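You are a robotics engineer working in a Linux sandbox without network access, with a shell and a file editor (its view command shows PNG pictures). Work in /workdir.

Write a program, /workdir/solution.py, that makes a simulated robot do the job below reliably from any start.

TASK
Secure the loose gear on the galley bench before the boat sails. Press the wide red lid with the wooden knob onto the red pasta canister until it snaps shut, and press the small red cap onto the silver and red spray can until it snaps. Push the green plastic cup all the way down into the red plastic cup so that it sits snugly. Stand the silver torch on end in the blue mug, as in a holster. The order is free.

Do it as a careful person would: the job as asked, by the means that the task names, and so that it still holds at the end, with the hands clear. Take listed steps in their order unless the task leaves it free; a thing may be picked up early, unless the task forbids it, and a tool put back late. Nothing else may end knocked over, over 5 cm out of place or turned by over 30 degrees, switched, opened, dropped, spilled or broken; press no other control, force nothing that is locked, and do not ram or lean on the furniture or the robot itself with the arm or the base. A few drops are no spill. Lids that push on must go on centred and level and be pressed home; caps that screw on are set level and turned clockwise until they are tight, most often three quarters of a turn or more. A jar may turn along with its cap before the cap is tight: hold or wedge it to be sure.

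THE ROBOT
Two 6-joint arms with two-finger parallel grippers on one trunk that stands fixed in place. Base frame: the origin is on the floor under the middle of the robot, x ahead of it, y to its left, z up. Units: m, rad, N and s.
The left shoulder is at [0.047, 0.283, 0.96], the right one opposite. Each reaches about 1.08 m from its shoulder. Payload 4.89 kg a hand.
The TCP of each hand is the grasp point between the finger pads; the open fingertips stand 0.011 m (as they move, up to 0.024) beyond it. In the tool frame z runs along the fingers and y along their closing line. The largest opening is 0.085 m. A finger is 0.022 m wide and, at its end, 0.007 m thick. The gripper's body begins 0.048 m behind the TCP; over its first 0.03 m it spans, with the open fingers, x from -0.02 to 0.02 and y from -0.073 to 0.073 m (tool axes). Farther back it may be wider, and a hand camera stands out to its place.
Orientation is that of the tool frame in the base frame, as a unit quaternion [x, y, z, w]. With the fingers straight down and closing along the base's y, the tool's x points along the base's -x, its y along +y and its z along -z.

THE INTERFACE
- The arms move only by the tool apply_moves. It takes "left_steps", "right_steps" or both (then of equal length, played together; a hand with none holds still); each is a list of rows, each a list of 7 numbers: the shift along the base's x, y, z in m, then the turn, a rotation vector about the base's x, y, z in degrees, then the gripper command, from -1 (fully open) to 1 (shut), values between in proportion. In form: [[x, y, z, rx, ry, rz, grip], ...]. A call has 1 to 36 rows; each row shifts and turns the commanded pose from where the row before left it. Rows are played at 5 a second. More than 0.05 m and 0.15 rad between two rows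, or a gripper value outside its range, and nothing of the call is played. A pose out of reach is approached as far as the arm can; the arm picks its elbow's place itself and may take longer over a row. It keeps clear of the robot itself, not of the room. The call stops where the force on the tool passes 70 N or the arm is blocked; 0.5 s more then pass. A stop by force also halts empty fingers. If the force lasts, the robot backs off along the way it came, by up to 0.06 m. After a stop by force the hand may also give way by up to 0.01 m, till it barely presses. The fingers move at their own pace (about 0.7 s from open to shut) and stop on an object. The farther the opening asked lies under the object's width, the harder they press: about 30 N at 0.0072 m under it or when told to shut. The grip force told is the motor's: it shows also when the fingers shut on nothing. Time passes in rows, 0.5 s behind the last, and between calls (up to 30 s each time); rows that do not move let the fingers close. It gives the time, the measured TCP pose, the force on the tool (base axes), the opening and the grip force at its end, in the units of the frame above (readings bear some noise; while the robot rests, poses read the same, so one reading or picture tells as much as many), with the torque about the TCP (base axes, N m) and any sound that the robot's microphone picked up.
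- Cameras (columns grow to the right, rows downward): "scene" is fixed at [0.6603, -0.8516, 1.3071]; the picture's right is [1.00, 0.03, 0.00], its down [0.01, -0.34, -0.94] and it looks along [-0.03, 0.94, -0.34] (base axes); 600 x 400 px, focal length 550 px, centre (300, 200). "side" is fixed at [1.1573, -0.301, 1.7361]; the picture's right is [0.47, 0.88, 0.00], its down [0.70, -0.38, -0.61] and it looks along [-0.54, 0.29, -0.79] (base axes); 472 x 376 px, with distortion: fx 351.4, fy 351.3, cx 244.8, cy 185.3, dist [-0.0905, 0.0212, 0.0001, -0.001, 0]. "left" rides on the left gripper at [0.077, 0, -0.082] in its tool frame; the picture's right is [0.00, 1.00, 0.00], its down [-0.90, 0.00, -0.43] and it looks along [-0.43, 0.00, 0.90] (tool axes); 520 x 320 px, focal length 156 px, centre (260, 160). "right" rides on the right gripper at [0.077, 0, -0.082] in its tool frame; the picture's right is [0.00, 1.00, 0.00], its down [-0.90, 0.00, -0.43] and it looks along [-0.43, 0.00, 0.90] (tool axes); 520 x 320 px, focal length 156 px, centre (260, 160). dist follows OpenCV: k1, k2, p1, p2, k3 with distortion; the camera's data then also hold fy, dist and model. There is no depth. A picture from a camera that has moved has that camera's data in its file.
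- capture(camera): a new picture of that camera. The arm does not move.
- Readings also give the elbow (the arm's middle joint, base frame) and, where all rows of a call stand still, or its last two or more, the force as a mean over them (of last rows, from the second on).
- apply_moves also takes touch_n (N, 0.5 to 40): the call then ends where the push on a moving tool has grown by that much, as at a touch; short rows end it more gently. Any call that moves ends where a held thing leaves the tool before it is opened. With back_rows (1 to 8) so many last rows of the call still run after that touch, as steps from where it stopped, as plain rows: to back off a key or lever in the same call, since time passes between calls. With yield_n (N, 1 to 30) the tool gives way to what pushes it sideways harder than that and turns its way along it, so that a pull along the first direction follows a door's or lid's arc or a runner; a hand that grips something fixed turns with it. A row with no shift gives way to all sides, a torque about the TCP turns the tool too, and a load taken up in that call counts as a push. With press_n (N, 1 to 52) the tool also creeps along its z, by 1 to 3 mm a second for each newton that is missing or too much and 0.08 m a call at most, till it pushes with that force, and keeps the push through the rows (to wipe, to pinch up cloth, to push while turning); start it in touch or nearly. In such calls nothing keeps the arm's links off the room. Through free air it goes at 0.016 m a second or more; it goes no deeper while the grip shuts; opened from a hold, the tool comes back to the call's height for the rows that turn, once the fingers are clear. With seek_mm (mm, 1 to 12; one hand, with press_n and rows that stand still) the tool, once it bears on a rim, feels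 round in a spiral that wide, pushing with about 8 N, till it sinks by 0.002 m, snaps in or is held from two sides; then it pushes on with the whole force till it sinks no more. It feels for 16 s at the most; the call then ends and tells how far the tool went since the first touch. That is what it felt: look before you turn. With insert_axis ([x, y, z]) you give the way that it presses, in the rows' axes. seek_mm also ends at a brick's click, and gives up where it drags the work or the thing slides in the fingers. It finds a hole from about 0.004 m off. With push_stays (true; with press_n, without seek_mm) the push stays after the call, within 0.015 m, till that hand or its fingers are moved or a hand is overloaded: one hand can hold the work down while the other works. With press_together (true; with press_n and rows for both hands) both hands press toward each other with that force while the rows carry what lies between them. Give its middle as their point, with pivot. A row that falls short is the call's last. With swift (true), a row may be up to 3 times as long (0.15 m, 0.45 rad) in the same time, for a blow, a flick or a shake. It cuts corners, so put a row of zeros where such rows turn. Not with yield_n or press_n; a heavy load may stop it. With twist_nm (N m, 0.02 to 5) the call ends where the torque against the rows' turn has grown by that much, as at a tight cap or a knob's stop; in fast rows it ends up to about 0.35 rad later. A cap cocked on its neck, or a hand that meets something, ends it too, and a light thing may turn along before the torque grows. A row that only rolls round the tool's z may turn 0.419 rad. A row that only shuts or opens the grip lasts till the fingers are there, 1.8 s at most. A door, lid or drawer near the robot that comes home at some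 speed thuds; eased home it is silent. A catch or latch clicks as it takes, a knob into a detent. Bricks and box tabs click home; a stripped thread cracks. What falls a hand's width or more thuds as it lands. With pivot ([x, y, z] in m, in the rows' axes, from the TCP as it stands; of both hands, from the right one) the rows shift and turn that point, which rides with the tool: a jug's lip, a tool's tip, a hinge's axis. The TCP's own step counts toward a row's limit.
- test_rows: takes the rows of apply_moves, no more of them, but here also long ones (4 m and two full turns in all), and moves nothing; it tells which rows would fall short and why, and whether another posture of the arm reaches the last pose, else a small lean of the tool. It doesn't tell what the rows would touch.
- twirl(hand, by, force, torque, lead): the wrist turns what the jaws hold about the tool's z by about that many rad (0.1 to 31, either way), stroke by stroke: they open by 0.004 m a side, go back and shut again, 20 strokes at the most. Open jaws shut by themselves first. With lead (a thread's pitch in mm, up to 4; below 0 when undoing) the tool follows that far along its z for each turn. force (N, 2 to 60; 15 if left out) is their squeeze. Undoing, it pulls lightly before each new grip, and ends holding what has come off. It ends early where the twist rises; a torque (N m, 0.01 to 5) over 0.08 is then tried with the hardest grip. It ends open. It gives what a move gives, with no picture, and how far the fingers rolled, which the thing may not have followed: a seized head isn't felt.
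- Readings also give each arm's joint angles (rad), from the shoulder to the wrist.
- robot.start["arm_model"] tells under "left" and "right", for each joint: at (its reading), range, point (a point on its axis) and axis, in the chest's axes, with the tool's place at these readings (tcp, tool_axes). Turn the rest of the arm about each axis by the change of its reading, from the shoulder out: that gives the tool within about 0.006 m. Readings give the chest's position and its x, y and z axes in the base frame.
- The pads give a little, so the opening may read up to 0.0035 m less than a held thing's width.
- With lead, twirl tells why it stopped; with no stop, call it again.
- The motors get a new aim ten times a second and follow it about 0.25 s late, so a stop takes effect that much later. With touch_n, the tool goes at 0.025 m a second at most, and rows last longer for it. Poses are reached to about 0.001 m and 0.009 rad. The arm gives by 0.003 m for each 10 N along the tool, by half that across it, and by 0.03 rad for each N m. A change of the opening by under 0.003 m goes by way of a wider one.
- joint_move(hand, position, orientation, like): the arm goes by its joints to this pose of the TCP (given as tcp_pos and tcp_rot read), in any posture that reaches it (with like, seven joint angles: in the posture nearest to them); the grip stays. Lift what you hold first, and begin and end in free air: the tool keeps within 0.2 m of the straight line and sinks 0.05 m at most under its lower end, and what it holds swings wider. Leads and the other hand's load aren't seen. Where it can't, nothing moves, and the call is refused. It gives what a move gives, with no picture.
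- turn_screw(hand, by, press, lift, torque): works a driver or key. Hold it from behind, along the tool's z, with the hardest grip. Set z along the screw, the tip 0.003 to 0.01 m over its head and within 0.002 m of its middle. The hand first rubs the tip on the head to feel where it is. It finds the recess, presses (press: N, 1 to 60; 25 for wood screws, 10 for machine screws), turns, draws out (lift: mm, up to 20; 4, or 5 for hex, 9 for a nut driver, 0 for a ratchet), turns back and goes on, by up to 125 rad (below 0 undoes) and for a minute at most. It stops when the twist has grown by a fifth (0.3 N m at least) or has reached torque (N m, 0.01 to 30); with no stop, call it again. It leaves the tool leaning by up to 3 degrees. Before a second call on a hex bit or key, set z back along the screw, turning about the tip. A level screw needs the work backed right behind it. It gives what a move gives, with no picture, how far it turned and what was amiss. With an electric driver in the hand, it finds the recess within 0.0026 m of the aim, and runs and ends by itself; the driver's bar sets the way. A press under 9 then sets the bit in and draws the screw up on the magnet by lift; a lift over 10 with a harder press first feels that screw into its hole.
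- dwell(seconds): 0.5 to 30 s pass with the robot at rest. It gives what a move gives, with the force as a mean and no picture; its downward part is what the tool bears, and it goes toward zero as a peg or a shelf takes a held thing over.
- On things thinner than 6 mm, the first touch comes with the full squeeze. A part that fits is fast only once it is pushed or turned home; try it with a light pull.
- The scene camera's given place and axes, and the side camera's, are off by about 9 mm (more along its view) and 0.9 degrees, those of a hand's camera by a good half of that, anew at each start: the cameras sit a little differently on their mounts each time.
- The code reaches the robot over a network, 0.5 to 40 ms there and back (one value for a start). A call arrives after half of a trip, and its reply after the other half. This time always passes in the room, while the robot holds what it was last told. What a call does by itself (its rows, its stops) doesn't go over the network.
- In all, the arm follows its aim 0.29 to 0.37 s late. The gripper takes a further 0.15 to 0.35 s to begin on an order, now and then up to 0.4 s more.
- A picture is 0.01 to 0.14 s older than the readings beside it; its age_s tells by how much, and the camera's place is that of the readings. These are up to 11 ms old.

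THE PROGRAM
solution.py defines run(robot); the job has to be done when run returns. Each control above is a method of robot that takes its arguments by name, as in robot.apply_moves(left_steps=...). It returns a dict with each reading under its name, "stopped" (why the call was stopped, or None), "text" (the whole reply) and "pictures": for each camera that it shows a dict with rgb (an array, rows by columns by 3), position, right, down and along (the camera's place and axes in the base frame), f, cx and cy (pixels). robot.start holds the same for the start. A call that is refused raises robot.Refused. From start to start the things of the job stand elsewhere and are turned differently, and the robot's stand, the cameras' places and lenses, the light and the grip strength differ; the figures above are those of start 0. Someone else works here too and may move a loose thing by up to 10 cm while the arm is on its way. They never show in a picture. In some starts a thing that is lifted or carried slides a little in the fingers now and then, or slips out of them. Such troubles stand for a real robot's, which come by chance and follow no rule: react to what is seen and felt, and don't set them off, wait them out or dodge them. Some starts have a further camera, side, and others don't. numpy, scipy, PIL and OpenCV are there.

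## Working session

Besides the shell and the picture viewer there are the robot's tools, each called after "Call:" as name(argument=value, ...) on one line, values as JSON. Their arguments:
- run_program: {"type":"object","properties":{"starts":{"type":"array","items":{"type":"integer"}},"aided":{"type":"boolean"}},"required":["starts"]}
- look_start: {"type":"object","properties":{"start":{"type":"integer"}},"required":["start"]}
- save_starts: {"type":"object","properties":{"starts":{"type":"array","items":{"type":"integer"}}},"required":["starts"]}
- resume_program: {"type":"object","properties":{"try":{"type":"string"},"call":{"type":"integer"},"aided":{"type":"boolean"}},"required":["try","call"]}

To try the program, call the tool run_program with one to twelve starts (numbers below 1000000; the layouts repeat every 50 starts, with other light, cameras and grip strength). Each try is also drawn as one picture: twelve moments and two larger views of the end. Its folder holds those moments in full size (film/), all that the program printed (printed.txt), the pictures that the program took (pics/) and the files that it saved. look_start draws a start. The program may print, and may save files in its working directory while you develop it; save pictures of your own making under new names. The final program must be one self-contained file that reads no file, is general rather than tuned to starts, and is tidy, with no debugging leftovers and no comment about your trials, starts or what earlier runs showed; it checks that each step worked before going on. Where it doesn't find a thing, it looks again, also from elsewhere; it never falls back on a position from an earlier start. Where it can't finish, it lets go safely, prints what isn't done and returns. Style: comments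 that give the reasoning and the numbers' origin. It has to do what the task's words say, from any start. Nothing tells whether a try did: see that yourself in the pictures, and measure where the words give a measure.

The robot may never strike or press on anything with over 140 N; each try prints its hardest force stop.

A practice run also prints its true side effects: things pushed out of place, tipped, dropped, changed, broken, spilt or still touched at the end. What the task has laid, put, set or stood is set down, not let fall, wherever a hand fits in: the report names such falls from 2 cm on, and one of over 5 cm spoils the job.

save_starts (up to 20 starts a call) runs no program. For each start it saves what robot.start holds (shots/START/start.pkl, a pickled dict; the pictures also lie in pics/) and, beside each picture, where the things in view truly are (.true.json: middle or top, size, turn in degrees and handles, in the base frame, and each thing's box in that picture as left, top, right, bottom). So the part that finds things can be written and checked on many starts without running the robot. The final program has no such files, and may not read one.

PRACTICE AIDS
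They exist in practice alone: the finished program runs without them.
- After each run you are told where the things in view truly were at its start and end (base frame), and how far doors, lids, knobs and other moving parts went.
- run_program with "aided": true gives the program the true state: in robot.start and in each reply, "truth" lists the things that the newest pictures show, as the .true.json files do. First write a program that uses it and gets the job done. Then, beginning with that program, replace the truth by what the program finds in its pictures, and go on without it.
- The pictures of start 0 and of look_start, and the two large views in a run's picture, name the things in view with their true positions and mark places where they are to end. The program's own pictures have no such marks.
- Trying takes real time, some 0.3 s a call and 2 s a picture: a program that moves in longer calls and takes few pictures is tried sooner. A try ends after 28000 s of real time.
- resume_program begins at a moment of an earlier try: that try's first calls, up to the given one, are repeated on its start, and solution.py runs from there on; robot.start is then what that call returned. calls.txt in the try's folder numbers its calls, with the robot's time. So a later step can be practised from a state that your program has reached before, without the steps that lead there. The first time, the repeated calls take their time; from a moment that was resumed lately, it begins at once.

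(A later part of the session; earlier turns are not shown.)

```bash
cd /workdir && wc -l src/*.py && cat src/00_head.py src/10_things.py src/20_vision.py
```

```text
   53 src/00_head.py
  127 src/10_things.py
  370 src/20_vision.py
  180 src/30_arm.py
  141 src/40_plan.py
  194 src/50_bench.py
  353 src/60_galley.py
 1418 total
"""Secure the loose gear on the galley bench: two snap lids, two cups and a torch.

Every thing of the job is a solid of revolution of known profile.  The hand
cameras find the things by their outlines, and the same outlines calibrate the
cameras' mounts.  Each step then chooses a hand and a grasp that reach and keep
clear, looks again on the way in, measures the thing in the fingers, sets it
down by touch and presses it home.

Units are m, rad and N; places are in the base frame.
"""
from contextlib import suppress
from dataclasses import dataclass
from itertools import islice, product

import cv2
import numpy as np
from scipy import ndimage
from scipy.linalg import block_diag
from scipy.spatial.transform import Rotation

BENCH = 0.86                      # height of the bench top
FULL_OPENING = 0.085
UP = np.array([0.0, 0.0, 1.0])
HANDS = ("left", "right")


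def unit(v):
    return v / np.maximum(np.linalg.norm(v, axis=-1, keepdims=True), 1e-9)


def dot(a, b):
    return np.sum(a * b, axis=-1)


def ramp(x, low, high):
    """0 below low, 1 above high and linear between."""
    return np.clip((x - low) / (high - low), 0.0, 1.0)


def turn(rotation_vector):
    return Rotation.from_rotvec(rotation_vector).as_matrix()


def level(angle):
    """The horizontal direction at this angle from the base's x."""
    angle = np.asarray(angle, float)
    return np.stack([np.cos(angle), np.sin(angle), np.zeros_like(angle)], axis=-1)


def bearing(v):
    return np.arctan2(v[1], v[0])


# ---------------------------------------------------------------- the things

class Kind:
    """A solid of revolution.  All its measures are given in mm and kept in m.

    The profile lists (height, radius) from the foot up.  The outline borders on the colour
    up to the height painted.  creases are the profile's corners that show as a line whenever
    they face the camera.  A handle stands out that far, on any side.
    """

    def __init__(self, name, profile, colour, painted=1000, creases=(), handle=0):
        self.name, self.colour, self.creases = name, colour, creases
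        self.painted, self.handle = painted / 1000, handle / 1000
        self.z, self.r = np.array(profile, float).T / 1000
        self.height, self.radius = self.z[-1], self.r.max()
        # Outward normals (axial, radial) of the foot, each band of the wall and the top.
        walls = unit(np.c_[-np.diff(self.r), np.diff(self.z)])
        self.normals = np.vstack([[-1, 0], walls, [1, 0]])


# The profiles are the things' own measures, as their outlines give them from close by.
CUP_PROFILE = [(0, 26), (4, 28.7), (100, 36.4)]
CANISTER = Kind("pasta canister", [(0, 51), (2, 52.8), (135, 52.5)], "red", painted=134, creases=(2,))
LID = Kind("canister lid", [(0, 54.7), (14, 54.8), (19, 50), (26, 5), (32, 5), (35, 9.5), (39, 10.5), (43, 7)],
           "red", painted=20)
CAN = Kind("spray can", [(0, 32), (125.5, 31.9), (138, 26.6), (146, 16), (150, 15.7), (150.1, 8), (161, 7.7)],
           "silver", painted=0, creases=(1, 4))
CAP = Kind("spray can cap", [(0, 31.7), (41, 31.8), (46, 28)], "red")
RED_CUP = Kind("red cup", CUP_PROFILE, "red", creases=(2,))
GREEN_CUP = Kind("green cup", CUP_PROFILE, "green", creases=(2,))
MUG = Kind("blue mug", [(0, 37), (5, 40), (78, 42.4)], "blue", painted=77, creases=(2,), handle=33)
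TORCH = Kind("torch", [(0, 21.5), (40, 21.5), (62, 14), (166, 14)], "silver", painted=0)


@dataclass
class Thing:
    kind: Kind
    foot: np.ndarray      # middle of the foot (of the torch: of its lens)
    axis: np.ndarray      # unit vector from the foot to the top

    def at(self, height):
        return self.foot + height * self.axis

    @property
    def middle(self):
        return self.at(self.kind.height / 2)

    @property
    def upright(self):
        return self.axis[2] > 0.9

    def moved(self, rotation, shift):
        """The same thing after x -> rotation @ x + shift."""
        return Thing(self.kind, rotation @ self.foot + shift, rotation @ self.axis)

    def distance(self, points, with_handle=False):
        """Distance of points from the surface, negative inside; hollows count as solid."""
        offset = points - self.foot
        z = offset @ self.axis
        radial = np.sqrt(np.maximum(dot(offset, offset) - z * z, 0.0))
        beside = radial - np.interp(z, self.kind.z, self.kind.r) - with_handle * self.kind.handle
        beyond = np.maximum(-z, z - self.kind.height)
        return np.hypot(np.maximum(beside, 0), np.maximum(beyond, 0)) + np.minimum(np.maximum(beside, beyond), 0)

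    def surface(self):
        """Rings of points on the wall, at most 0.03 apart."""
        heights = np.linspace(0, self.kind.height, 2 + int(self.kind.height / 0.03))
        ring = level(np.arange(12) * np.pi / 6) @ Rotation.align_vectors([self.axis], [UP])[0].as_matrix().T
        return np.vstack([self.at(h) + np.interp(h, self.kind.z, self.kind.r) * ring for h in heights])


def laid(kind, place, yaw):
    """A thing on its side with its middle over the place and its top toward the yaw."""
    # It rests on the line that touches its profile on both sides of its middle.
    slopes = np.linspace(-0.15, 0.15, 61)
    heights = np.max(kind.r - slopes[:, None] * (kind.z - kind.height / 2), axis=1)
    axis = unit(level(yaw) + slopes[heights.argmin()] * UP)
    return Thing(kind, np.append(place[:2], BENCH + heights.min()) - kind.height / 2 * axis, axis)


def outline(kind, feet, axes, eye, gap):
    """The outlines that an eye sees of many placements of a kind, a point about every gap.

    Gives, for each point: the placement's index, the point's height on the thing, the point,
    and the outward normal of the plane through the eye and the outline there.
    """
    to_eye = eye - feet
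    above = dot(to_eye, axes)[:, None]
    toward = to_eye - above * axes
    away = np.maximum(np.linalg.norm(toward, axis=1), 1e-6)[:, None]
    toward = toward / away
    parts = []      # height, radius, angle from the eye's side, tangent (axial, radial, round), shown

    # A corner of the profile is on the outline where only one of its two faces is seen.
    # Tangents run counterclockwise as the eye sees them.
    for i, (z, r) in enumerate(zip(kind.z, kind.r)):
        lower, upper = kind.normals[i], kind.normals[i + 1]
        if lower[1] * upper[0] - lower[0] * upper[1] < 0:
            continue                                     # a groove hides behind its faces
        count = max(4, int(2 * np.pi * r / gap))
        phi = (np.arange(count) + 0.5) * 2 * np.pi / count
        sees_lower, sees_upper = (n[1] * (away * np.cos(phi) - r) + n[0] * (above - z) > 0 for n in (lower, upper))
        shown = (sees_lower != sees_upper) | (sees_lower & (i in kind.creases))
        parts.append((z, r, phi, 0.0, 0.0, np.where(sees_lower, -1.0, 1.0), shown))
    # A band of the wall is on the outline along the two lines where the sight grazes it.
    for i, (nz, nr) in enumerate(kind.normals[1:-1]):
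        dz, dr = kind.z[i + 1] - kind.z[i], kind.r[i + 1] - kind.r[i]
        count = int(round(dz / gap))
        share = (np.arange(count) + 0.5) / max(count, 1)
        cosine = (kind.r[i] - nz * (above - kind.z[i]) / nr) / away
        for side in (1, -1):
            parts.append((kind.z[i] + share * dz, kind.r[i] + share * dr, side * np.arccos(np.clip(cosine, -1, 1)),
                          side * dz, side * dr, 0.0, np.abs(cosine) < 1))
    *columns, shown = (np.concatenate(c, axis=1) for c in zip(*(np.broadcast_arrays(*p) for p in parts)))
    which = np.nonzero(shown)[0]
    z, r, phi, axial, radial, around = (column[shown][:, None] for column in columns)
    axis, toward, beside = axes[which], toward[which], np.cross(axes, toward)[which]
    cos, sin = np.cos(phi), np.sin(phi)
    outward = cos * toward + sin * beside
    points = feet[which] + z * axis + r * outward
    tangents = axial * axis + radial * outward + around * (cos * beside - sin * toward)
    normals = np.cross(unit(points - eye), unit(tangents))
    # A line that runs along the sight is short in the picture, so its points are thinned out.
    kept = np.arange(len(points)) * 0.618 % 1 < 2 * np.linalg.norm(normals, axis=1)
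    return which[kept], z[kept, 0], points[kept], normals[kept]


# ---------------------------------------------------------------- pictures

SIGHT = 0.55          # farther off, a hand camera has under 0.3 pixels to the mm


def finger_reach(opening):
    """How far the fingertips stand beyond the TCP: 0.011 m wide open, 0.024 m shut."""
    return 0.024 - 0.013 * (opening / FULL_OPENING) ** 2.5


def picture_pose(picture):
    return np.array(picture["position"], float), np.array([picture[k] for k in ("right", "down", "along")], float).T


class Camera:
    """A hand camera: its lens, its told place on the tool, and how far it truly sits from there."""

    def __init__(self, picture, tcp, tool):
        eye, axes = picture_pose(picture)
        self.place, self.axes = tool.T @ (eye - tcp), tool.T @ axes
        self.focal, self.shape = picture["f"], picture["rgb"].shape[:2]
        self.centre = np.array([picture["cx"], picture["cy"]]) - 0.5   # pixels count from their middles
        self.error = np.zeros(6)       # shift and rotation vector, in the camera's axes


class Sight:
    """What a hand camera would have before it at a pose of the tool, with these things about."""

    def __init__(self, camera, tcp, tool, opening, things):
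        self.camera, self.tcp, self.tool, self.opening, self.things = camera, tcp, tool, opening, things

    @property
    def eye(self):
        return self.tcp + self.tool @ (self.camera.place + self.camera.axes @ self.camera.error[:3])

    @property
    def axes(self):
        return self.tool @ self.camera.axes @ turn(self.camera.error[3:])

    def project(self, points):
        local = (points - self.eye) @ self.axes
        return self.camera.focal * local[..., :2] / np.maximum(local[..., 2:], 1e-3) + self.camera.centre

    def sees(self, points):
        """Whether the points are ahead of the camera and near enough to make things out."""
        rays = points - self.eye
        return (np.linalg.norm(rays, axis=-1) < SIGHT) & (unit(rays) @ self.axes[:, 2] > 0.35)

    def others(self, kind):
        return [thing for thing in self.things if thing.kind is not kind]

    def clear(self, things=()):
        """1 where the picture shows the room; 0 on the border, the own fingers and these things."""
        half, tip = self.opening / 2, finger_reach(self.opening)
        # Each part is the hull of rectangles (half width in x, y from, y to, z) in the tool frame.
        pad = [(0.012, half, half + 0.008, tip), (0.014, half, half + 0.016, tip - 0.038)]
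        links = [(0.019, half - 0.004, half + 0.022, tip - 0.038), (0.02, 0.006, 0.075, -0.085)]
        palm = [(0.021, 0.0, 0.03, -0.051), (0.038, 0.0, 0.038, -0.075)]
        hulls = [self.tcp + [(x, side * y, z) for w, *ys, z in part for x in (-w, w) for y in ys] @ self.tool.T
                 for part, side in product((pad, links, palm), (1, -1))]
        eye, ahead = self.eye, self.axes[:, 2]
        hulls += [outline(t.kind, t.foot[None], t.axis[None], eye, 0.01)[2] for t in things]
        clear = np.zeros(self.camera.shape, np.uint8)
        clear[1:-1, 1:-1] = 1
        for points in hulls:
            points = points[(points - eye) @ ahead > 0.01]
            if len(points):
                cv2.fillConvexPoly(clear, cv2.convexHull(self.project(points).astype(np.int32)), 0)
        return cv2.erode(clear, np.ones((5, 5), np.uint8))

    def trace(self, kind, feet, axes, gap, clear):
        """The outlines in the clear part of the picture: placement, height, point, pixel, outward direction."""
        which, heights, points, normals = outline(kind, feet, axes, self.eye, gap)
        pixels = self.project(points)
        seen = pick(clear, pixels) > 0
        return which[seen], heights[seen], points[seen], pixels[seen], unit(normals[seen] @ self.axes[:, :2])

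    def shows(self, thing):
        """The part of a thing's outline that nothing hides: points, pixels, outward directions."""
        _, _, points, pixels, out = self.trace(thing.kind, thing.foot[None], thing.axis[None], 0.003, self.clear())
        rays = points[:, None] + np.linspace(0.02, 0.9, 30)[:, None] * (self.eye - points)[:, None]
        free = self.sees(points)
        for other in self.others(thing.kind):
            free &= other.distance(rays).min(axis=1, initial=1.0) > 0.002
        return points[free], pixels[free], out[free]


class View(Sight):
    """A picture of a hand camera, with what the searches need of it."""

    def __init__(self, camera, picture, opening, things):
        eye, axes = picture_pose(picture)
        tool = axes @ camera.axes.T
        super().__init__(camera, eye - tool @ camera.place, tool, opening, things)

        # The bench is the bright, nearly grey part of any picture: it sets white.
        rgb = picture["rgb"].astype(np.float32)
        grey = rgb[(rgb.min(axis=2) > 0.7 * rgb.max(axis=2)) & (rgb.max(axis=2) > 90)]
        red, green, blue = cv2.split(rgb / (np.median(grey, axis=0) if len(grey) > 500 else 200.0))
        self.tones = cv2.merge([(red + green + blue) / 3, red - green, blue - green])
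        value = np.maximum(np.maximum(red, green), blue) + 0.05
        dx, dy = (cv2.Sobel(blur(self.tones, 0.6), -1, *order, scale=1 / 8) for order in ((1, 0), (0, 1)))
        steep = dot(dx, dx) + dot(dy, dy)
        # The way that edges run, as a doubled angle, so that crossing edges cancel in a blur.
        self.grain = cv2.merge([dot(dx, dx) - dot(dy, dy), 2 * dot(dx, dy)]) / (steep + 0.03 ** 2)[..., None]
        busy, greyish = ramp(np.sqrt(steep), 0.015, 0.045), ramp(np.abs(red - blue) / value, 0.4, 0.2)
        self.colours = {
            # Varnished wood is as far from grey as the red things, but has more green than blue.
            "red": ramp((red - green) / value, 0.15, 0.4) * ramp((blue - green) / value, -0.22, -0.1),
            "green": ramp((green - np.maximum(red, blue)) / value, 0.05, 0.2),
            "blue": ramp((blue - red) / value, 0.1, 0.3),
            # Bare metal is grey like the bench, but full of highlights.
            "silver": greyish * busy,
        }
        plain = (busy < 0.5) & (np.abs(self.tones[..., 1:]).max(axis=2) < 0.15) & (self.tones[..., 0] > 0.45)
        self.bare = cv2.erode(plain.astype(np.uint8), np.ones((5, 5), np.uint8))


def blur(image, width):
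    return cv2.GaussianBlur(image, (0, 0), width)


def pick(image, pixels):
    """The nearest pixels' values; beyond the picture, those of its border."""
    column = np.clip(pixels[..., 0] + 0.5, 0, image.shape[1] - 1).astype(int)
    row = np.clip(pixels[..., 1] + 0.5, 0, image.shape[0] - 1).astype(int)
    return image[row, column]


# ---------------------------------------------------------------- fitting outlines to edges

# How a thing may differ from its given pose: rows of (shift, rotation vector).
ON_BENCH = np.diag([0.05, 0.05, 0, 0, 0, 0.5])
LOOSE = np.diag([0.01, 0.01, 0.01, 0.15, 0.15, 0])
ON_MOUNT = np.array([0.005] * 3 + [0.008] * 3)          # a camera: about 5 mm and half a degree


def edges(view, thing, reach):
    """Looks for the thing's edge within reach pixels of each outline point that nothing hides.

    Gives the points, their outward pixel directions, how far out the edge lies and how sure it is.
    """
    points, pixels, out = view.shows(thing)
    if not len(points):
        return points, out, np.zeros(0), np.zeros(0)
    step = 0.25
    offsets = np.arange(-reach - 2, reach + 2 + step, step)
    across = (pixels[:, None] + offsets[:, None] * out[:, None]).astype(np.float32)
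    tones = cv2.remap(view.tones, across, None, cv2.INTER_CUBIC, borderMode=cv2.BORDER_REPLICATE)
    # Shadows and gloss shift a coloured thing's brightness edge, but not its colour edge.
    weights = [1.0 if thing.kind.colour == "silver" else 0.35, 1.0, 1.0]
    slope = np.linalg.norm(ndimage.gaussian_filter1d(tones, 0.6 / step, axis=1, order=1) * weights, axis=2) / step
    crests = (slope > np.roll(slope, 1, axis=1)) & (slope >= np.roll(slope, -1, axis=1)) & (np.abs(offsets) <= reach)
    merit = crests * slope * np.exp(-0.5 * (offsets / reach) ** 2)
    rows, best = np.arange(len(points)), np.clip(merit.argmax(axis=1), 1, len(offsets) - 2)
    before, top, after = (slope[rows, best + k] for k in (-1, 0, 1))
    vertex = np.clip(0.5 * (before - after) / np.minimum(before - 2 * top + after, -1e-9), -1, 1)
    return points, out, offsets[best] + step * vertex, ramp(merit[rows, best], 0.01, 0.05)


def fit(things, views, freedom=ON_BENCH, cameras=(), reaches=(5, 3, 2, 2, 2)):
    """Moves the things, and the given cameras on their mounts, till the outlines lie on the edges.

    Gives the things as fitted, each with its support: the share of its outline that then
    has an edge within a pixel, or from close by within the profile's own error of 1.2 mm.
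    """
    things = list(things)
    scale = block_diag(*[freedom.T] * len(things), *[np.diag(ON_MOUNT)] * len(cameras))
    gone = np.concatenate([np.zeros(6 * len(things))] + [camera.error / ON_MOUNT for camera in cameras])
    for reach in reaches:
        parts = []
        for view, (k, thing) in product(views, enumerate(things)):
            points, out, miss, sure = edges(view, thing, reach)
            # How the outline moves along its normal, in pixels, as the point moves in space.
            axes, rays = view.axes, points - view.eye
            local = rays @ axes
            push = view.camera.focal / local[:, 2:] * np.c_[out, -dot(out, local[:, :2]) / local[:, 2]] @ axes.T
            slope = np.zeros((len(points), len(scale)))
            slope[:, 6 * k:6 * k + 6] = np.c_[push, np.cross(points - thing.middle, push)]
            if view.camera in cameras:
                m = 6 * (len(things) + cameras.index(view.camera))
                slope[:, m:m + 6] = -np.c_[push @ axes, np.cross(rays, push) @ axes]
            slack = np.maximum(0.0012 * view.camera.focal / local[:, 2], 1.0)
            parts.append((slope @ scale, miss, sure, slack, np.full(len(miss), k)))
        slope, miss, sure, slack, owner = (np.concatenate(column) for column in zip(*parts))
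        step = np.zeros(len(scale))
        for width in reach * np.array([1.0, 0.5, 0.3, 0.25]):      # Cauchy weights, ever narrower
            weighted = slope.T * sure / (1 + ((miss - slope @ step) / width) ** 2)
            step = np.linalg.solve(weighted @ slope + np.eye(len(scale)), weighted @ miss - gone)
        gone += step
        changes = (scale @ step).reshape(-1, 6)
        for k, (thing, change) in enumerate(zip(things, changes)):
            rotation = turn(change[3:])
            things[k] = thing.moved(rotation, thing.middle + change[:3] - rotation @ thing.middle)
        for camera, change in zip(cameras, changes[len(things):]):
            camera.error += change
    good = sure * (np.abs(miss - slope @ step) < slack)
    return [(thing, good[owner == k].sum() / max(np.sum(owner == k), 30)) for k, thing in enumerate(things)]


# ---------------------------------------------------------------- searching

def likeness(kind, feet, axes, views, slack, masked=True):
    """For each placement, how well the pictures show the kind there, up to 1.

    An edge runs along the outline and, where the thing is painted, its colour lies inside
    and not outside.  slack is how many pixels the outline may be off.
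    """
    gap = 0.003 * slack ** 1.5
    total, count = np.zeros((2, len(feet)))
    for view in views:
        near = np.nonzero(view.sees(feet + kind.height / 2 * axes))[0]
        clear = view.clear(view.others(kind) if masked else ())
        which, heights, _, pixels, out = view.trace(kind, feet[near], axes[near], gap, clear)
        doubled = np.c_[out[:, 0] ** 2 - out[:, 1] ** 2, 2 * out[:, 0] * out[:, 1]]
        edge = dot(pick(blur(view.grain, slack / 2), pixels), doubled)
        colour = blur(view.colours[kind.colour], slack / 2)
        contrast = pick(colour, pixels - slack * out) * (1 - pick(colour, pixels + (slack + 1) * out))
        total += np.bincount(near[which], np.where(heights < kind.painted, contrast * (1 + edge) / 2, edge), len(feet))
        count += np.bincount(near[which], minlength=len(feet))
    return total / (count + 0.1 / gap)      # 0.1 m of outline in doubt: a glimpse can't be sure


def grid(low, high, cell, height):
    xs, ys = np.meshgrid(*(np.arange(a, b, cell) for a, b in zip(low, high)), indexing="ij")
    return np.stack([xs, ys, np.full_like(xs, height)], axis=-1)


def peaks(places, scores, count, apart):
    """The indices of the best scores whose places lie that far apart."""
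    best, scores = [], scores.copy()
    while len(best) < count and scores.max(initial=0) > 0:
        best.append(scores.argmax())
        scores[np.linalg.norm(places - places[best[-1]], axis=1) < apart] = 0
    return best


def standing(kind, views, low, high, axis=UP):
    """The likeliest places for a kind to stand between two corners of the bench, best first."""
    places = grid(low, high, 0.016, BENCH + kind.height * (axis[2] < 0)).reshape(-1, 3)
    around = np.array(list(product((-1, 0, 1), (-1, 0, 1), [0])))
    for slack, count, apart, step in ((4, 40, 0.02, 0.008), (3, 20, 0.02, 0.004), (2, 4, 0.04, 0)):
        scores = likeness(kind, places, np.tile(axis, (len(places), 1)), views, slack)
        feet = places[peaks(places, scores, count, apart)]
        places = (feet[:, None] + step * around).reshape(-1, 3)
    return [Thing(kind, foot, axis) for foot in feet]


def lying(kind, views, low, high):
    """The likeliest ways for a kind to lie between two corners of the bench.

    A lying thing is low, so the pictures agree on it in a plan at the height of its axis.
    There it is a patch of its colour that ends on all sides, unlike the rack or the cloth.
    """
    cell, margin = 0.004, 0.12
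    points = grid(np.subtract(low, margin), np.add(high, margin), cell, BENCH + 0.9 * kind.radius)
    total, weight = np.zeros((2, *points.shape[:2]))
    for view in views:
        pixels, rays = view.project(points), points - view.eye
        seen = pick(view.clear(view.others(kind)), pixels) * view.sees(points) / dot(rays, rays)
        total, weight = total + seen * pick(view.colours[kind.colour], pixels), weight + seen
    plan, known = total / np.maximum(weight, 1e-6), (weight > 0).astype(float)

    def mean(window):
        sums, counts = (cv2.filter2D(image, -1, window.astype(float)) for image in (plan, known))
        return sums / np.maximum(counts, 0.7 * window.sum())

    offsets = grid([-margin] * 2, [margin + cell / 2] * 2, cell, 0)
    yaws, scores = np.radians(np.arange(0, 180, 7.5)), []
    for yaw in yaws:
        along, across = offsets @ level(yaw), offsets @ level(yaw + np.pi / 2)
        beyond, beside = np.abs(along) - kind.height / 2, np.abs(across) - kind.r.mean()
        rim = np.abs(np.maximum(beyond, beside) - 0.02) < 0.01
        sides = [(beside > beyond) & (across > 0), (beside > beyond) & (across < 0), beyond > beside]
        scores.append(mean((beyond < 0) & (beside < 0)) - np.max([mean(rim & side) for side in sides], axis=0))
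    inner = np.all((points[..., :2] >= low) & (points[..., :2] <= high), axis=-1)
    places, yaws, scores = points[inner], yaws[np.argmax(scores, axis=0)][inner], np.max(scores, axis=0)[inner]
    # Shadows blur the patch, so the outline has the last word on its place and on which end is which.
    steps, found = np.arange(-2, 3), []
    for i in peaks(places, scores, 4, 0.06):
        shifts = [0.008 * a * level(yaws[i]) + 0.004 * b * level(yaws[i] + np.pi / 2) for a, b in product(steps, steps)]
        found += likeliest([laid(kind, places[i] + shift, yaws[i] + 0.1 * swing + flip)
                            for shift, swing, flip in product(shifts, steps, (0, np.pi))], views)[:2]
    return found


def likeliest(poses, views):
    """Of many poses of one thing, a few unlike ones that the pictures show best."""
    kind, feet, axes = poses[0].kind, np.array([p.foot for p in poses]), np.array([p.axis for p in poses])
    scores = likeness(kind, feet, axes, views, 3, masked=False)
    return [poses[i] for i in peaks(np.c_[feet, feet + kind.height * axes], scores, 4, 0.012)]


def perched(kind, target, seat, views):
    """The likeliest ways for a kind to sit on its target: home, skewed on the rim, or leaning inside."""
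    skews = [(0, 0), (0.008, 0), (0.02, 0), (0, 0.1), (0.008, 0.2), (0.008, -0.2), (0.014, -0.45)]
    poses = [Thing(kind, target.at(height) + away * way, unit(UP + slope * way))
             for height, way, (away, slope) in product(np.arange(seat, target.kind.height + 0.004, 0.007),
                                                       level(np.arange(12) * np.pi / 6), skews)]
    return poses[:1] + likeliest(poses, views)


def covering(thing, views):
    """How much of a painted thing's top shows its colour.  It tells a lid from the bare rim below it."""
    kind = thing.kind
    ring = thing.at(min(kind.height, kind.painted)) + 0.6 * kind.radius * level(np.arange(12) * np.pi / 6)
    shares = [pick(view.colours[kind.colour], pixels)[pick(view.clear(), pixels) > 0]
              for view in views for pixels in [view.project(ring)]]
    return np.concatenate(shares + [[0.0]]).mean() if kind.painted else 1.0


def best_of(candidates, views, freedom=ON_BENCH, reaches=(5, 3, 2, 2, 2)):
    """Fits each candidate to the pictures; gives the best and how sure it is, up to 1."""
    best, sureness = None, 0.0
    for candidate in candidates:
        (thing, support), = fit([candidate], views, freedom, reaches=reaches)
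        look = likeness(thing.kind, thing.foot[None], thing.axis[None], views, 2, masked=False)[0]
        if support * look > sureness ** 2:
            best, sureness = thing, np.sqrt(support * look)
    return best, sureness


def refit(thing, rivals, views, freedom=ON_BENCH):
    """Fits a thing where it is thought to be, unless it fits ill there and clearly better in a rival pose."""
    (seen, support), = fit([thing], views, freedom)
    if support > 0.9:
        return seen, support
    seen, sure = best_of([thing], views, freedom)
    other, surer = best_of(likeliest(rivals, views), views, freedom)
    return (other, surer) if surer > sure + 0.08 else (seen or thing, sure)


class Clutter:
    """Where things other than the job's may stand on the bench, and how high.

    The bench is free where the pictures show it bare, or agree on a flat pattern like the
    cloth's.  What is dark or hidden counts as clutter too, so it is shunned, not forbidden.
    """

    CELL, LOW, HIGH = 0.004, (0.1, -0.9), (1.3, 0.9)

    def __init__(self, views, things):
        floor = grid(self.LOW, self.HIGH, self.CELL, BENCH)
        seen, bare, patterns = [], [], []
        for view in views:
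            pixels = view.project(floor)
            brightness = pick(view.tones[..., 0], pixels)
            seen.append(pick(view.clear(things), pixels) * view.sees(floor))
            bare.append(seen[-1] * pick(view.bare, pixels))
            patterns.append(seen[-1] * (blur(brightness, 1.0) - blur(brightness, 3.0)))
        votes, everyone = 0, sum(patterns)
        for plain, own in zip(bare, patterns):
            rest = everyone - own
            agreement = blur(own * rest, 3.0) / np.sqrt(blur(own * own, 3.0) * blur(rest * rest, 3.0) + 1e-8)
            votes = votes + (plain | (agreement > 0.75))
        taken = votes <= 0.4 * sum(seen)
        for thing in things:                   # these are known better, and will move
            taken &= thing.distance(floor + 0.01 * UP, with_handle=True) > 0.03
        # The dish rack is the tallest clutter within reach; the bottles stand along the back.
        ahead = floor[..., 0]
        self.heights = ndimage.median_filter(taken, 7) * np.where(ahead < 1.04, 0.12, 0.26)
        # Near the robot there is only the low rail of the bench's edge, and then its own stand.
        self.heights[ahead < 0.6] = 0.01
        self.heights[ahead < 0.25] = 0.26
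        self.heights = ndimage.maximum_filter(self.heights, 7)

    def top(self, points):
        return BENCH + pick(self.heights.T, (points[..., :2] - self.LOW) / self.CELL)
```

```bash
cd /workdir && cat src/30_arm.py src/40_plan.py
```

```text
# ---------------------------------------------------------------- the arms
#
# The fingers always close along a level line, so a pose is (x, y, z, yaw, lean): the fingers
# point down, leaning toward the yaw, and the camera rides on the side away from the yaw.

class Trouble(Exception):
    """A step did not go as planned, and has to be begun again from a fresh look."""


def tool_axes(poses):
    yaw, lean = poses[..., 3], poses[..., 4, None]
    along, closing = level(yaw) * np.sin(lean) - UP * np.cos(lean), level(yaw + np.pi / 2)
    return np.stack([np.cross(closing, along), closing, along], axis=-1)


def raised(poses, height):
    return poses + np.multiply.outer(height, [0, 0, 1, 0, 0])


def between(start, end, shares):
    return start + np.multiply.outer(shares, end - start)


def posture(hand, poses):
    """The elbow-up posture for each pose: joint angles (NaN out of reach), and points of wrist and forearm.

    The lengths are those of robot.start["arm_model"].  The left arm mirrors the right one.
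    """
    mirror = np.array([1, -1 if hand == "left" else 1, 1])
    base, upper, fore, offset = np.array([0.06, -0.42, 0.96]), 0.425, 0.392, 0.134
    tool = tool_axes(poses) * mirror[:, None]
    x, z = tool[..., 0], tool[..., 2]
    wrist = poses[:, :3] * mirror - 0.242 * z - base
    with np.errstate(invalid="ignore"):
        swing = np.arctan2(wrist[:, 1], wrist[:, 0]) - np.arcsin(offset / np.hypot(wrist[:, 0], wrist[:, 1]))
        ahead, side = level(swing), level(swing + np.pi / 2)
        link = unit(np.cross(z, side))
        knuckle = wrist - 0.1 * link
        out, up = dot(knuckle, ahead), knuckle[:, 2]
        elbow = np.arccos((out ** 2 + up ** 2 - upper ** 2 - fore ** 2) / (2 * upper * fore))
    shoulder = np.arctan2(out, up) - np.arctan2(fore * np.sin(elbow), upper + fore * np.cos(elbow))
    pitch = (shoulder + elbow + np.arctan2(link[:, 2], dot(link, ahead)) + 1.3) % (2 * np.pi) - 1.3
    roll = np.arctan2(-dot(x, np.cross(z, link)), -dot(x, link))
    angles = np.c_[swing, shoulder, elbow, pitch, np.arccos(dot(z, side)), roll]
    bend, end = upper * (np.sin(shoulder)[:, None] * ahead + np.cos(shoulder)[:, None] * UP), knuckle - offset * side
    points = np.stack([wrist, knuckle, (knuckle + end) / 2, *between(end, bend, [0, 0.16, 0.32, 0.5])], axis=1)
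    return angles, np.nan_to_num((points + base) * mirror)


# The joints' ranges, less 0.15 rad; the elbow and the wrist's middle joint keep off their dead points.
JOINT_RANGES = np.array([(-2.8, 2.8), (-1.5, 1.8), (0.25, 2.7), (-1.0, 4.6), (0.35, 2.8), (-2.9, 2.9)])
WRIST_RADIUS = 0.062
# The hand as balls (x, y, z, radius) in the tool frame: links, palm, body, camera and its rod.
HAND_BALLS = np.array([(0, 0.053, -0.058, 0.022), (0, -0.053, -0.058, 0.022), (0, 0.035, -0.088, 0.026),
                       (0, -0.035, -0.088, 0.026), (0, 0, -0.075, 0.025), (0, 0, -0.12, 0.042), (0, 0, -0.18, 0.045),
                       (0.083, 0, -0.094, 0.026), (0.05, 0, -0.12, 0.022), (-0.038, 0, -0.105, 0.024)])


def finger_balls(opening):
    tip = finger_reach(opening)
    return np.array([(0, side * (opening / 2 + out), tip - back, radius) for side in (1, -1)
                     for out, back, radius in ((0.003, 0.01, 0.011), (0.008, 0.028, 0.013), (0.014, 0.046, 0.017))])


class Arm:
    """One arm with its camera and what it holds."""

    def __init__(self, robot, hand):
        self.robot, self.hand = robot, hand
        self.reading = robot.start
        self.grip = -1.0
        self.held = None              # the thing in the fingers, in the tool frame
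        self.heard = ""               # the sounds since this was last cleared
        self.camera = Camera(robot.start["pictures"][hand], self.tcp, self.tool)

    def read(self, name):
        return np.array(self.reading[f"{self.hand}_{name}"], float)

    @property
    def tcp(self):
        return self.read("tcp_pos")

    @property
    def tool(self):
        return Rotation.from_quat(self.read("tcp_rot")).as_matrix()

    @property
    def opening(self):
        return float(np.clip(self.read("gripper_width"), 0, FULL_OPENING))

    @property
    def pose(self):
        tool = self.tool
        yaw = bearing(tool[:, 1]) - np.pi / 2
        return np.array([*self.tcp, yaw, np.arctan2(tool[:, 2] @ level(yaw), -tool[2, 2])])

    @property
    def load(self):
        """The held thing in the base frame."""
        return self.held.moved(self.tool, self.tcp)

    @property
    def safe_height(self):
        """The TCP's height at which the hand and its load clear the capped can, the tallest thing."""
        hang = self.tcp[2] - self.load.surface()[:, 2].min() if self.held else 0.0
        return BENCH + 0.21 + max(hang, 0.05)

    def hold(self, thing):
        self.held = thing.moved(self.tool.T, -self.tool.T @ self.tcp)

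    def send(self, rows, **options):
        """Plays rows of (shift, turn); gives why they were stopped, or None."""
        steps = [[*map(float, row), self.grip] for row in rows]
        self.reading = self.robot.apply_moves(**{f"{self.hand}_steps": steps}, **options)
        self.heard += str(self.reading.get("heard", ""))
        return self.reading["stopped"]

    def follow(self, poses, **options):
        """Goes from the measured pose through these, one to a row; gives why it was stopped, or None."""
        places = np.vstack([self.tcp, poses[:, :3]])
        tools = Rotation.from_matrix(np.concatenate([self.tool[None], tool_axes(poses)]))
        rows = np.c_[np.diff(places, axis=0), (tools[1:] * tools[:-1].inv()).as_rotvec(degrees=True)]
        for first in range(0, len(rows), 36):
            stopped = self.send(rows[first:first + 36], **options)
            if stopped:
                return stopped
        return None

    def path(self, corners):
        """Poses along straight legs through the corners.  Each leg is eased, so that it ends true."""
        start = self.pose
        start[3] += 2 * np.pi * np.round((corners[0][3] - start[3]) / (2 * np.pi))
        legs = []
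        for end in corners:
            # The fastest row stays within four fifths of a row's limits, 0.05 m and 0.15 rad.
            size = max(np.linalg.norm((end - start)[:3]) / 0.04, np.linalg.norm((end - start)[3:]) / 0.11)
            speeds = np.ones(2 + int(np.ceil(size)))
            for k, share in ((1, 0.67), (0, 0.33)):
                speeds[k] = speeds[-1 - k] = share
            if size > 0.01:
                legs.append(between(start, end, np.cumsum(speeds) / speeds.sum()))
            start = end
        return np.vstack(legs + [start])

    def move(self, *corners, guard=None):
        """Goes through the corners.  With a guard (N) it goes slowly, and a touch is trouble."""
        for _ in range(3):
            stopped = self.follow(self.path(corners), **({"touch_n": guard} if guard else {}))
            if stopped and "left the tool" in stopped and self.held is None:
                continue                      # said of a thing that has only been pressed
            if stopped:
                raise Trouble(f"the {self.hand} arm was stopped: {stopped}")
            break
        if np.linalg.norm(self.tcp - corners[-1][:3]) > 0.015:
            raise Trouble(f"the {self.hand} arm fell short")

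    def settle(self, pose):
        """Takes out the last millimetres."""
        for _ in range(3):
            if np.linalg.norm(self.tcp - pose[:3]) > 0.0007:
                self.move(pose, guard=4)

    def push(self, depth, force, step):
        """Goes straight down by steps till the push has grown by the force; gives whether it met anything."""
        count = int(np.clip(np.ceil(depth / step), 1, 36))
        stopped = self.send([(0, 0, -depth / count, 0, 0, 0)] * count, touch_n=force)
        if stopped and "left the tool" in stopped:
            raise Trouble(f"the {self.hand} hand lost its hold")
        # A weak grip slides before it gives the whole force.
        return bool(stopped) or self.read("wrist_force")[2] > 4

    def seek(self):
        """Feels round on a rim, 5 mm wide, till the load sinks."""
        self.send(np.zeros((5, 6)), press_n=12, seek_mm=5, insert_axis=[0, 0, -1])

    def set_opening(self, opening):
        self.grip = float(np.clip(1 - 2 * opening / FULL_OPENING, -1, 1))
        self.send(np.zeros((1, 6)))           # such a row lasts till the fingers are there


# ---------------------------------------------------------------- choosing poses

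@dataclass(frozen=True)
class Job:
    """A thing to be put on or into another.  Heights count from each one's foot."""
    text: str
    kind: Kind
    target: Kind
    seat: float           # the height on the target where the thing's foot ends
    hold: float           # the height where the fingers take the thing
    width: float          # how wide it is there
    room: float           # how far below that the fingertips may reach
    opening: float        # of the fingers, on their way in and out
    push: float           # the force that brings it home
    lead: float           # how far above its seat the target already guides it
    fit: str              # "snap", "snug" or "loose"
    tips: tuple = None    # for pressing on top of a lid: the fingers' opening and the height they meet


# The torch stands on its wide head, and is held just behind its switch, where its weight
# twists it least in the fingers.
JOBS = [
    Job("press the wide lid onto the pasta canister", LID, CANISTER, seat=0.1215, hold=0.038, width=0.021,
        room=0.0115, opening=0.06, push=15, lead=0.008, fit="snap", tips=(0.045, 0.023)),
    Job("press the cap onto the spray can", CAP, CAN, seat=0.13, hold=0.026, width=0.066,
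        room=0.02, opening=FULL_OPENING, push=22, lead=0.008, fit="snap", tips=(0.01, 0.046)),
    Job("stand the torch in the mug", TORCH, MUG, seat=0.004, hold=0.106, width=0.028,
        room=0.022, opening=0.07, push=2.5, lead=0.03, fit="loose"),
    Job("push the green cup into the red cup", GREEN_CUP, RED_CUP, seat=0.0445, hold=0.092, width=0.0735,
        room=0.03, opening=FULL_OPENING, push=18, lead=0.052, fit="snug"),
]
YAWS = np.radians(np.arange(0, 360, 10))
LEANS = np.radians(np.arange(-75, 76, 7.5))


def strain(hand, poses, opening, things, clutter, held=None, handled=()):
    """How ill each pose suits the arm: 0 is easy, infinite is out of reach or in collision.

    held is a thing in the tool frame.  The things in handled stand in for those of their
    kinds; the fingers and the held thing may touch them, and the hand may come closer.
    """
    angles, wrist = posture(hand, poses)
    margins = np.nan_to_num(np.minimum(angles - JOINT_RANGES[:, 0], JOINT_RANGES[:, 1] - angles), nan=-1).min(axis=1)
    balls = [HAND_BALLS, finger_balls(opening)]
    if held:
        balls.append(np.pad(held.surface(), ((0, 0), (0, 1))))
    balls = np.vstack(balls)
    centres = np.concatenate([wrist, poses[:, None, :3] + balls[:, :3] @ tool_axes(poses).transpose(0, 2, 1)], axis=1)
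    radii = np.append([WRIST_RADIUS] * wrist.shape[1], balls[:, 3])
    body = wrist.shape[1] + len(HAND_BALLS)
    gaps = (centres[:, :body, 2] - radii[:body] - BENCH).min(axis=1)
    for thing in things:
        if all(thing.kind is not other.kind for other in handled):
            gaps = np.minimum(gaps, (thing.distance(centres, with_handle=True) - radii).min(axis=1))
    for thing in handled:
        gaps = np.minimum(gaps, 2 * (thing.distance(centres[:, :body], with_handle=True) - radii[:body]).min(axis=1))
    cost = ramp(margins, 0.4, 0) ** 2 + 3 * ramp(gaps, 0.035, 0) ** 2
    if clutter:
        spread = np.where(np.arange(len(radii)) < body, 0.7 * radii, radii + 0.01)[:, None]
        tops = np.array([clutter.top(centres + spread * way) for way in level(np.arange(4) * np.pi / 2)])
        sunk = ramp((tops > BENCH) * (tops + 0.015 + radii - centres[..., 2]), 0, 0.04)
        cost += 0.5 * sunk[..., :body].max(axis=0).sum(axis=1)
        # A thing must be taken where it is, but the fingers can choose its freer sides.
        cost += 2 * sunk[..., body:body + 6].mean(axis=(0, 2)) if handled else sunk[..., body:].max(axis=(0, 2))
    return np.where((margins > 0) & (gaps > 0.003), cost, np.inf)


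def highest(hand, pose, height):
    """The pose raised to a height, or as near to it as the arm reaches."""
    poses = raised(pose, np.linspace(0, max(height - pose[2], 0), 20))
    reached = np.nan_to_num(posture(hand, poses)[0][:, 2]) > JOINT_RANGES[2, 0] + 0.1
    return poses[max(np.cumprod(reached).sum() - 1, 0)]


def route(hand, start, goal, cost_of):
    """The cheapest way to a pose: straight up, across, straight down.  Gives its corners, or None.

    The last joint can't turn all round, so the yaw may have to go the long way.  At the end of
    its reach the arm may have to draw in first, and a leaning hand to straighten before it turns.
    """
    best, best_cost = None, np.inf
    nearest = np.round((start[3] - goal[3]) / (2 * np.pi))
    shoulder = np.array([0.06, 0.42 if hand == "left" else -0.42])
    for vias, turns, rise in product(([], [0.5], [0.2, 0.8]), (0, 1, -1), (0, 0.03, 0.06, 0.1, 0.15)):
        end = goal + [0, 0, 0, 2 * np.pi * (nearest + turns), 0]
        height = max(start[2], end[2]) + rise
        first, last = highest(hand, start, height), highest(hand, end, height)
        middles = between(first, last, vias)
        middles[:, 2] = height
        offsets = middles[:, :2] - shoulder
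        middles[:, :2] = shoulder + unit(offsets) * np.minimum(np.linalg.norm(offsets, axis=1, keepdims=True), 0.7)
        if len(vias) == 2:
            middles[:, 3:] = (start[3], 0), (end[3], 0)
        corners = [start, first, *middles, last, end]
        sizes = np.linalg.norm(np.diff(corners, axis=0) * [1, 1, 1, 0.12, 0.2], axis=1)
        if sizes.sum() >= best_cost or abs(end[3] - start[3]) > 7:
            continue
        poses = np.vstack([between(a, b, np.linspace(0, 1, 2 + int(size / 0.015)))
                           for a, b, size in zip(corners, corners[1:], sizes)])
        costs = cost_of(poses)
        # The arm is at the start already: if that is tight, it only must not get worse.
        leaving = np.cumprod(np.isinf(costs)).astype(bool) & (np.arange(len(poses)) < 2 + sizes[0] / 0.015)
        cost = sizes.sum() + 0.1 * costs[~leaving].sum()
        if cost < best_cost and np.nanmax(np.abs(np.diff(posture(hand, poses)[0], axis=0))) < 1:
            best, best_cost = corners, cost
    return best


def square_yaws(thing):
    """The yaws at which the fingers close square to a thing's axis: all, if it is upright."""
    yaws = bearing(thing.axis) + YAWS
    return yaws[np.abs(level(yaws + np.pi / 2) @ thing.axis) < 0.1]


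def grasps(job, thing):
    """The poses from which the fingers can take the thing."""
    point = thing.at(job.hold)
    room = job.room if thing.upright else point[2] - BENCH - 0.003
    poses = np.array([(*point, yaw, lean) for yaw, lean in product(square_yaws(thing), LEANS)])
    # Draw back till the fingertips' lower corners (a finger is 0.022 m wide) clear what lies below.
    sin, cos = np.abs(np.sin(poses[:, 4])), np.cos(poses[:, 4])
    back = np.maximum(finger_reach(job.width) - (room - 0.011 * sin) / cos, 0)
    poses[:, :3] -= back[:, None] * tool_axes(poses)[..., 2]
    return poses[back < finger_reach(job.width) - 0.004]


def in_tool(thing, pose):
    tool = tool_axes(pose)
    return thing.moved(tool.T, -tool.T @ pose[:3])


def placings(held, goal):
    """The poses that bring a held thing into the goal's place, one for each of its square yaws."""
    poses = np.zeros((len(square_yaws(goal)), 5))
    poses[:, 3] = square_yaws(goal)
    lean = np.arctan2(-held.axis[0], -held.axis[2]) - np.arctan2(level(poses[:, 3]) @ goal.axis, goal.axis[2])
    poses[:, 4] = (lean + np.pi) % (2 * np.pi) - np.pi
    poses[:, :3] = goal.foot - tool_axes(poses) @ held.foot
    return poses
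```

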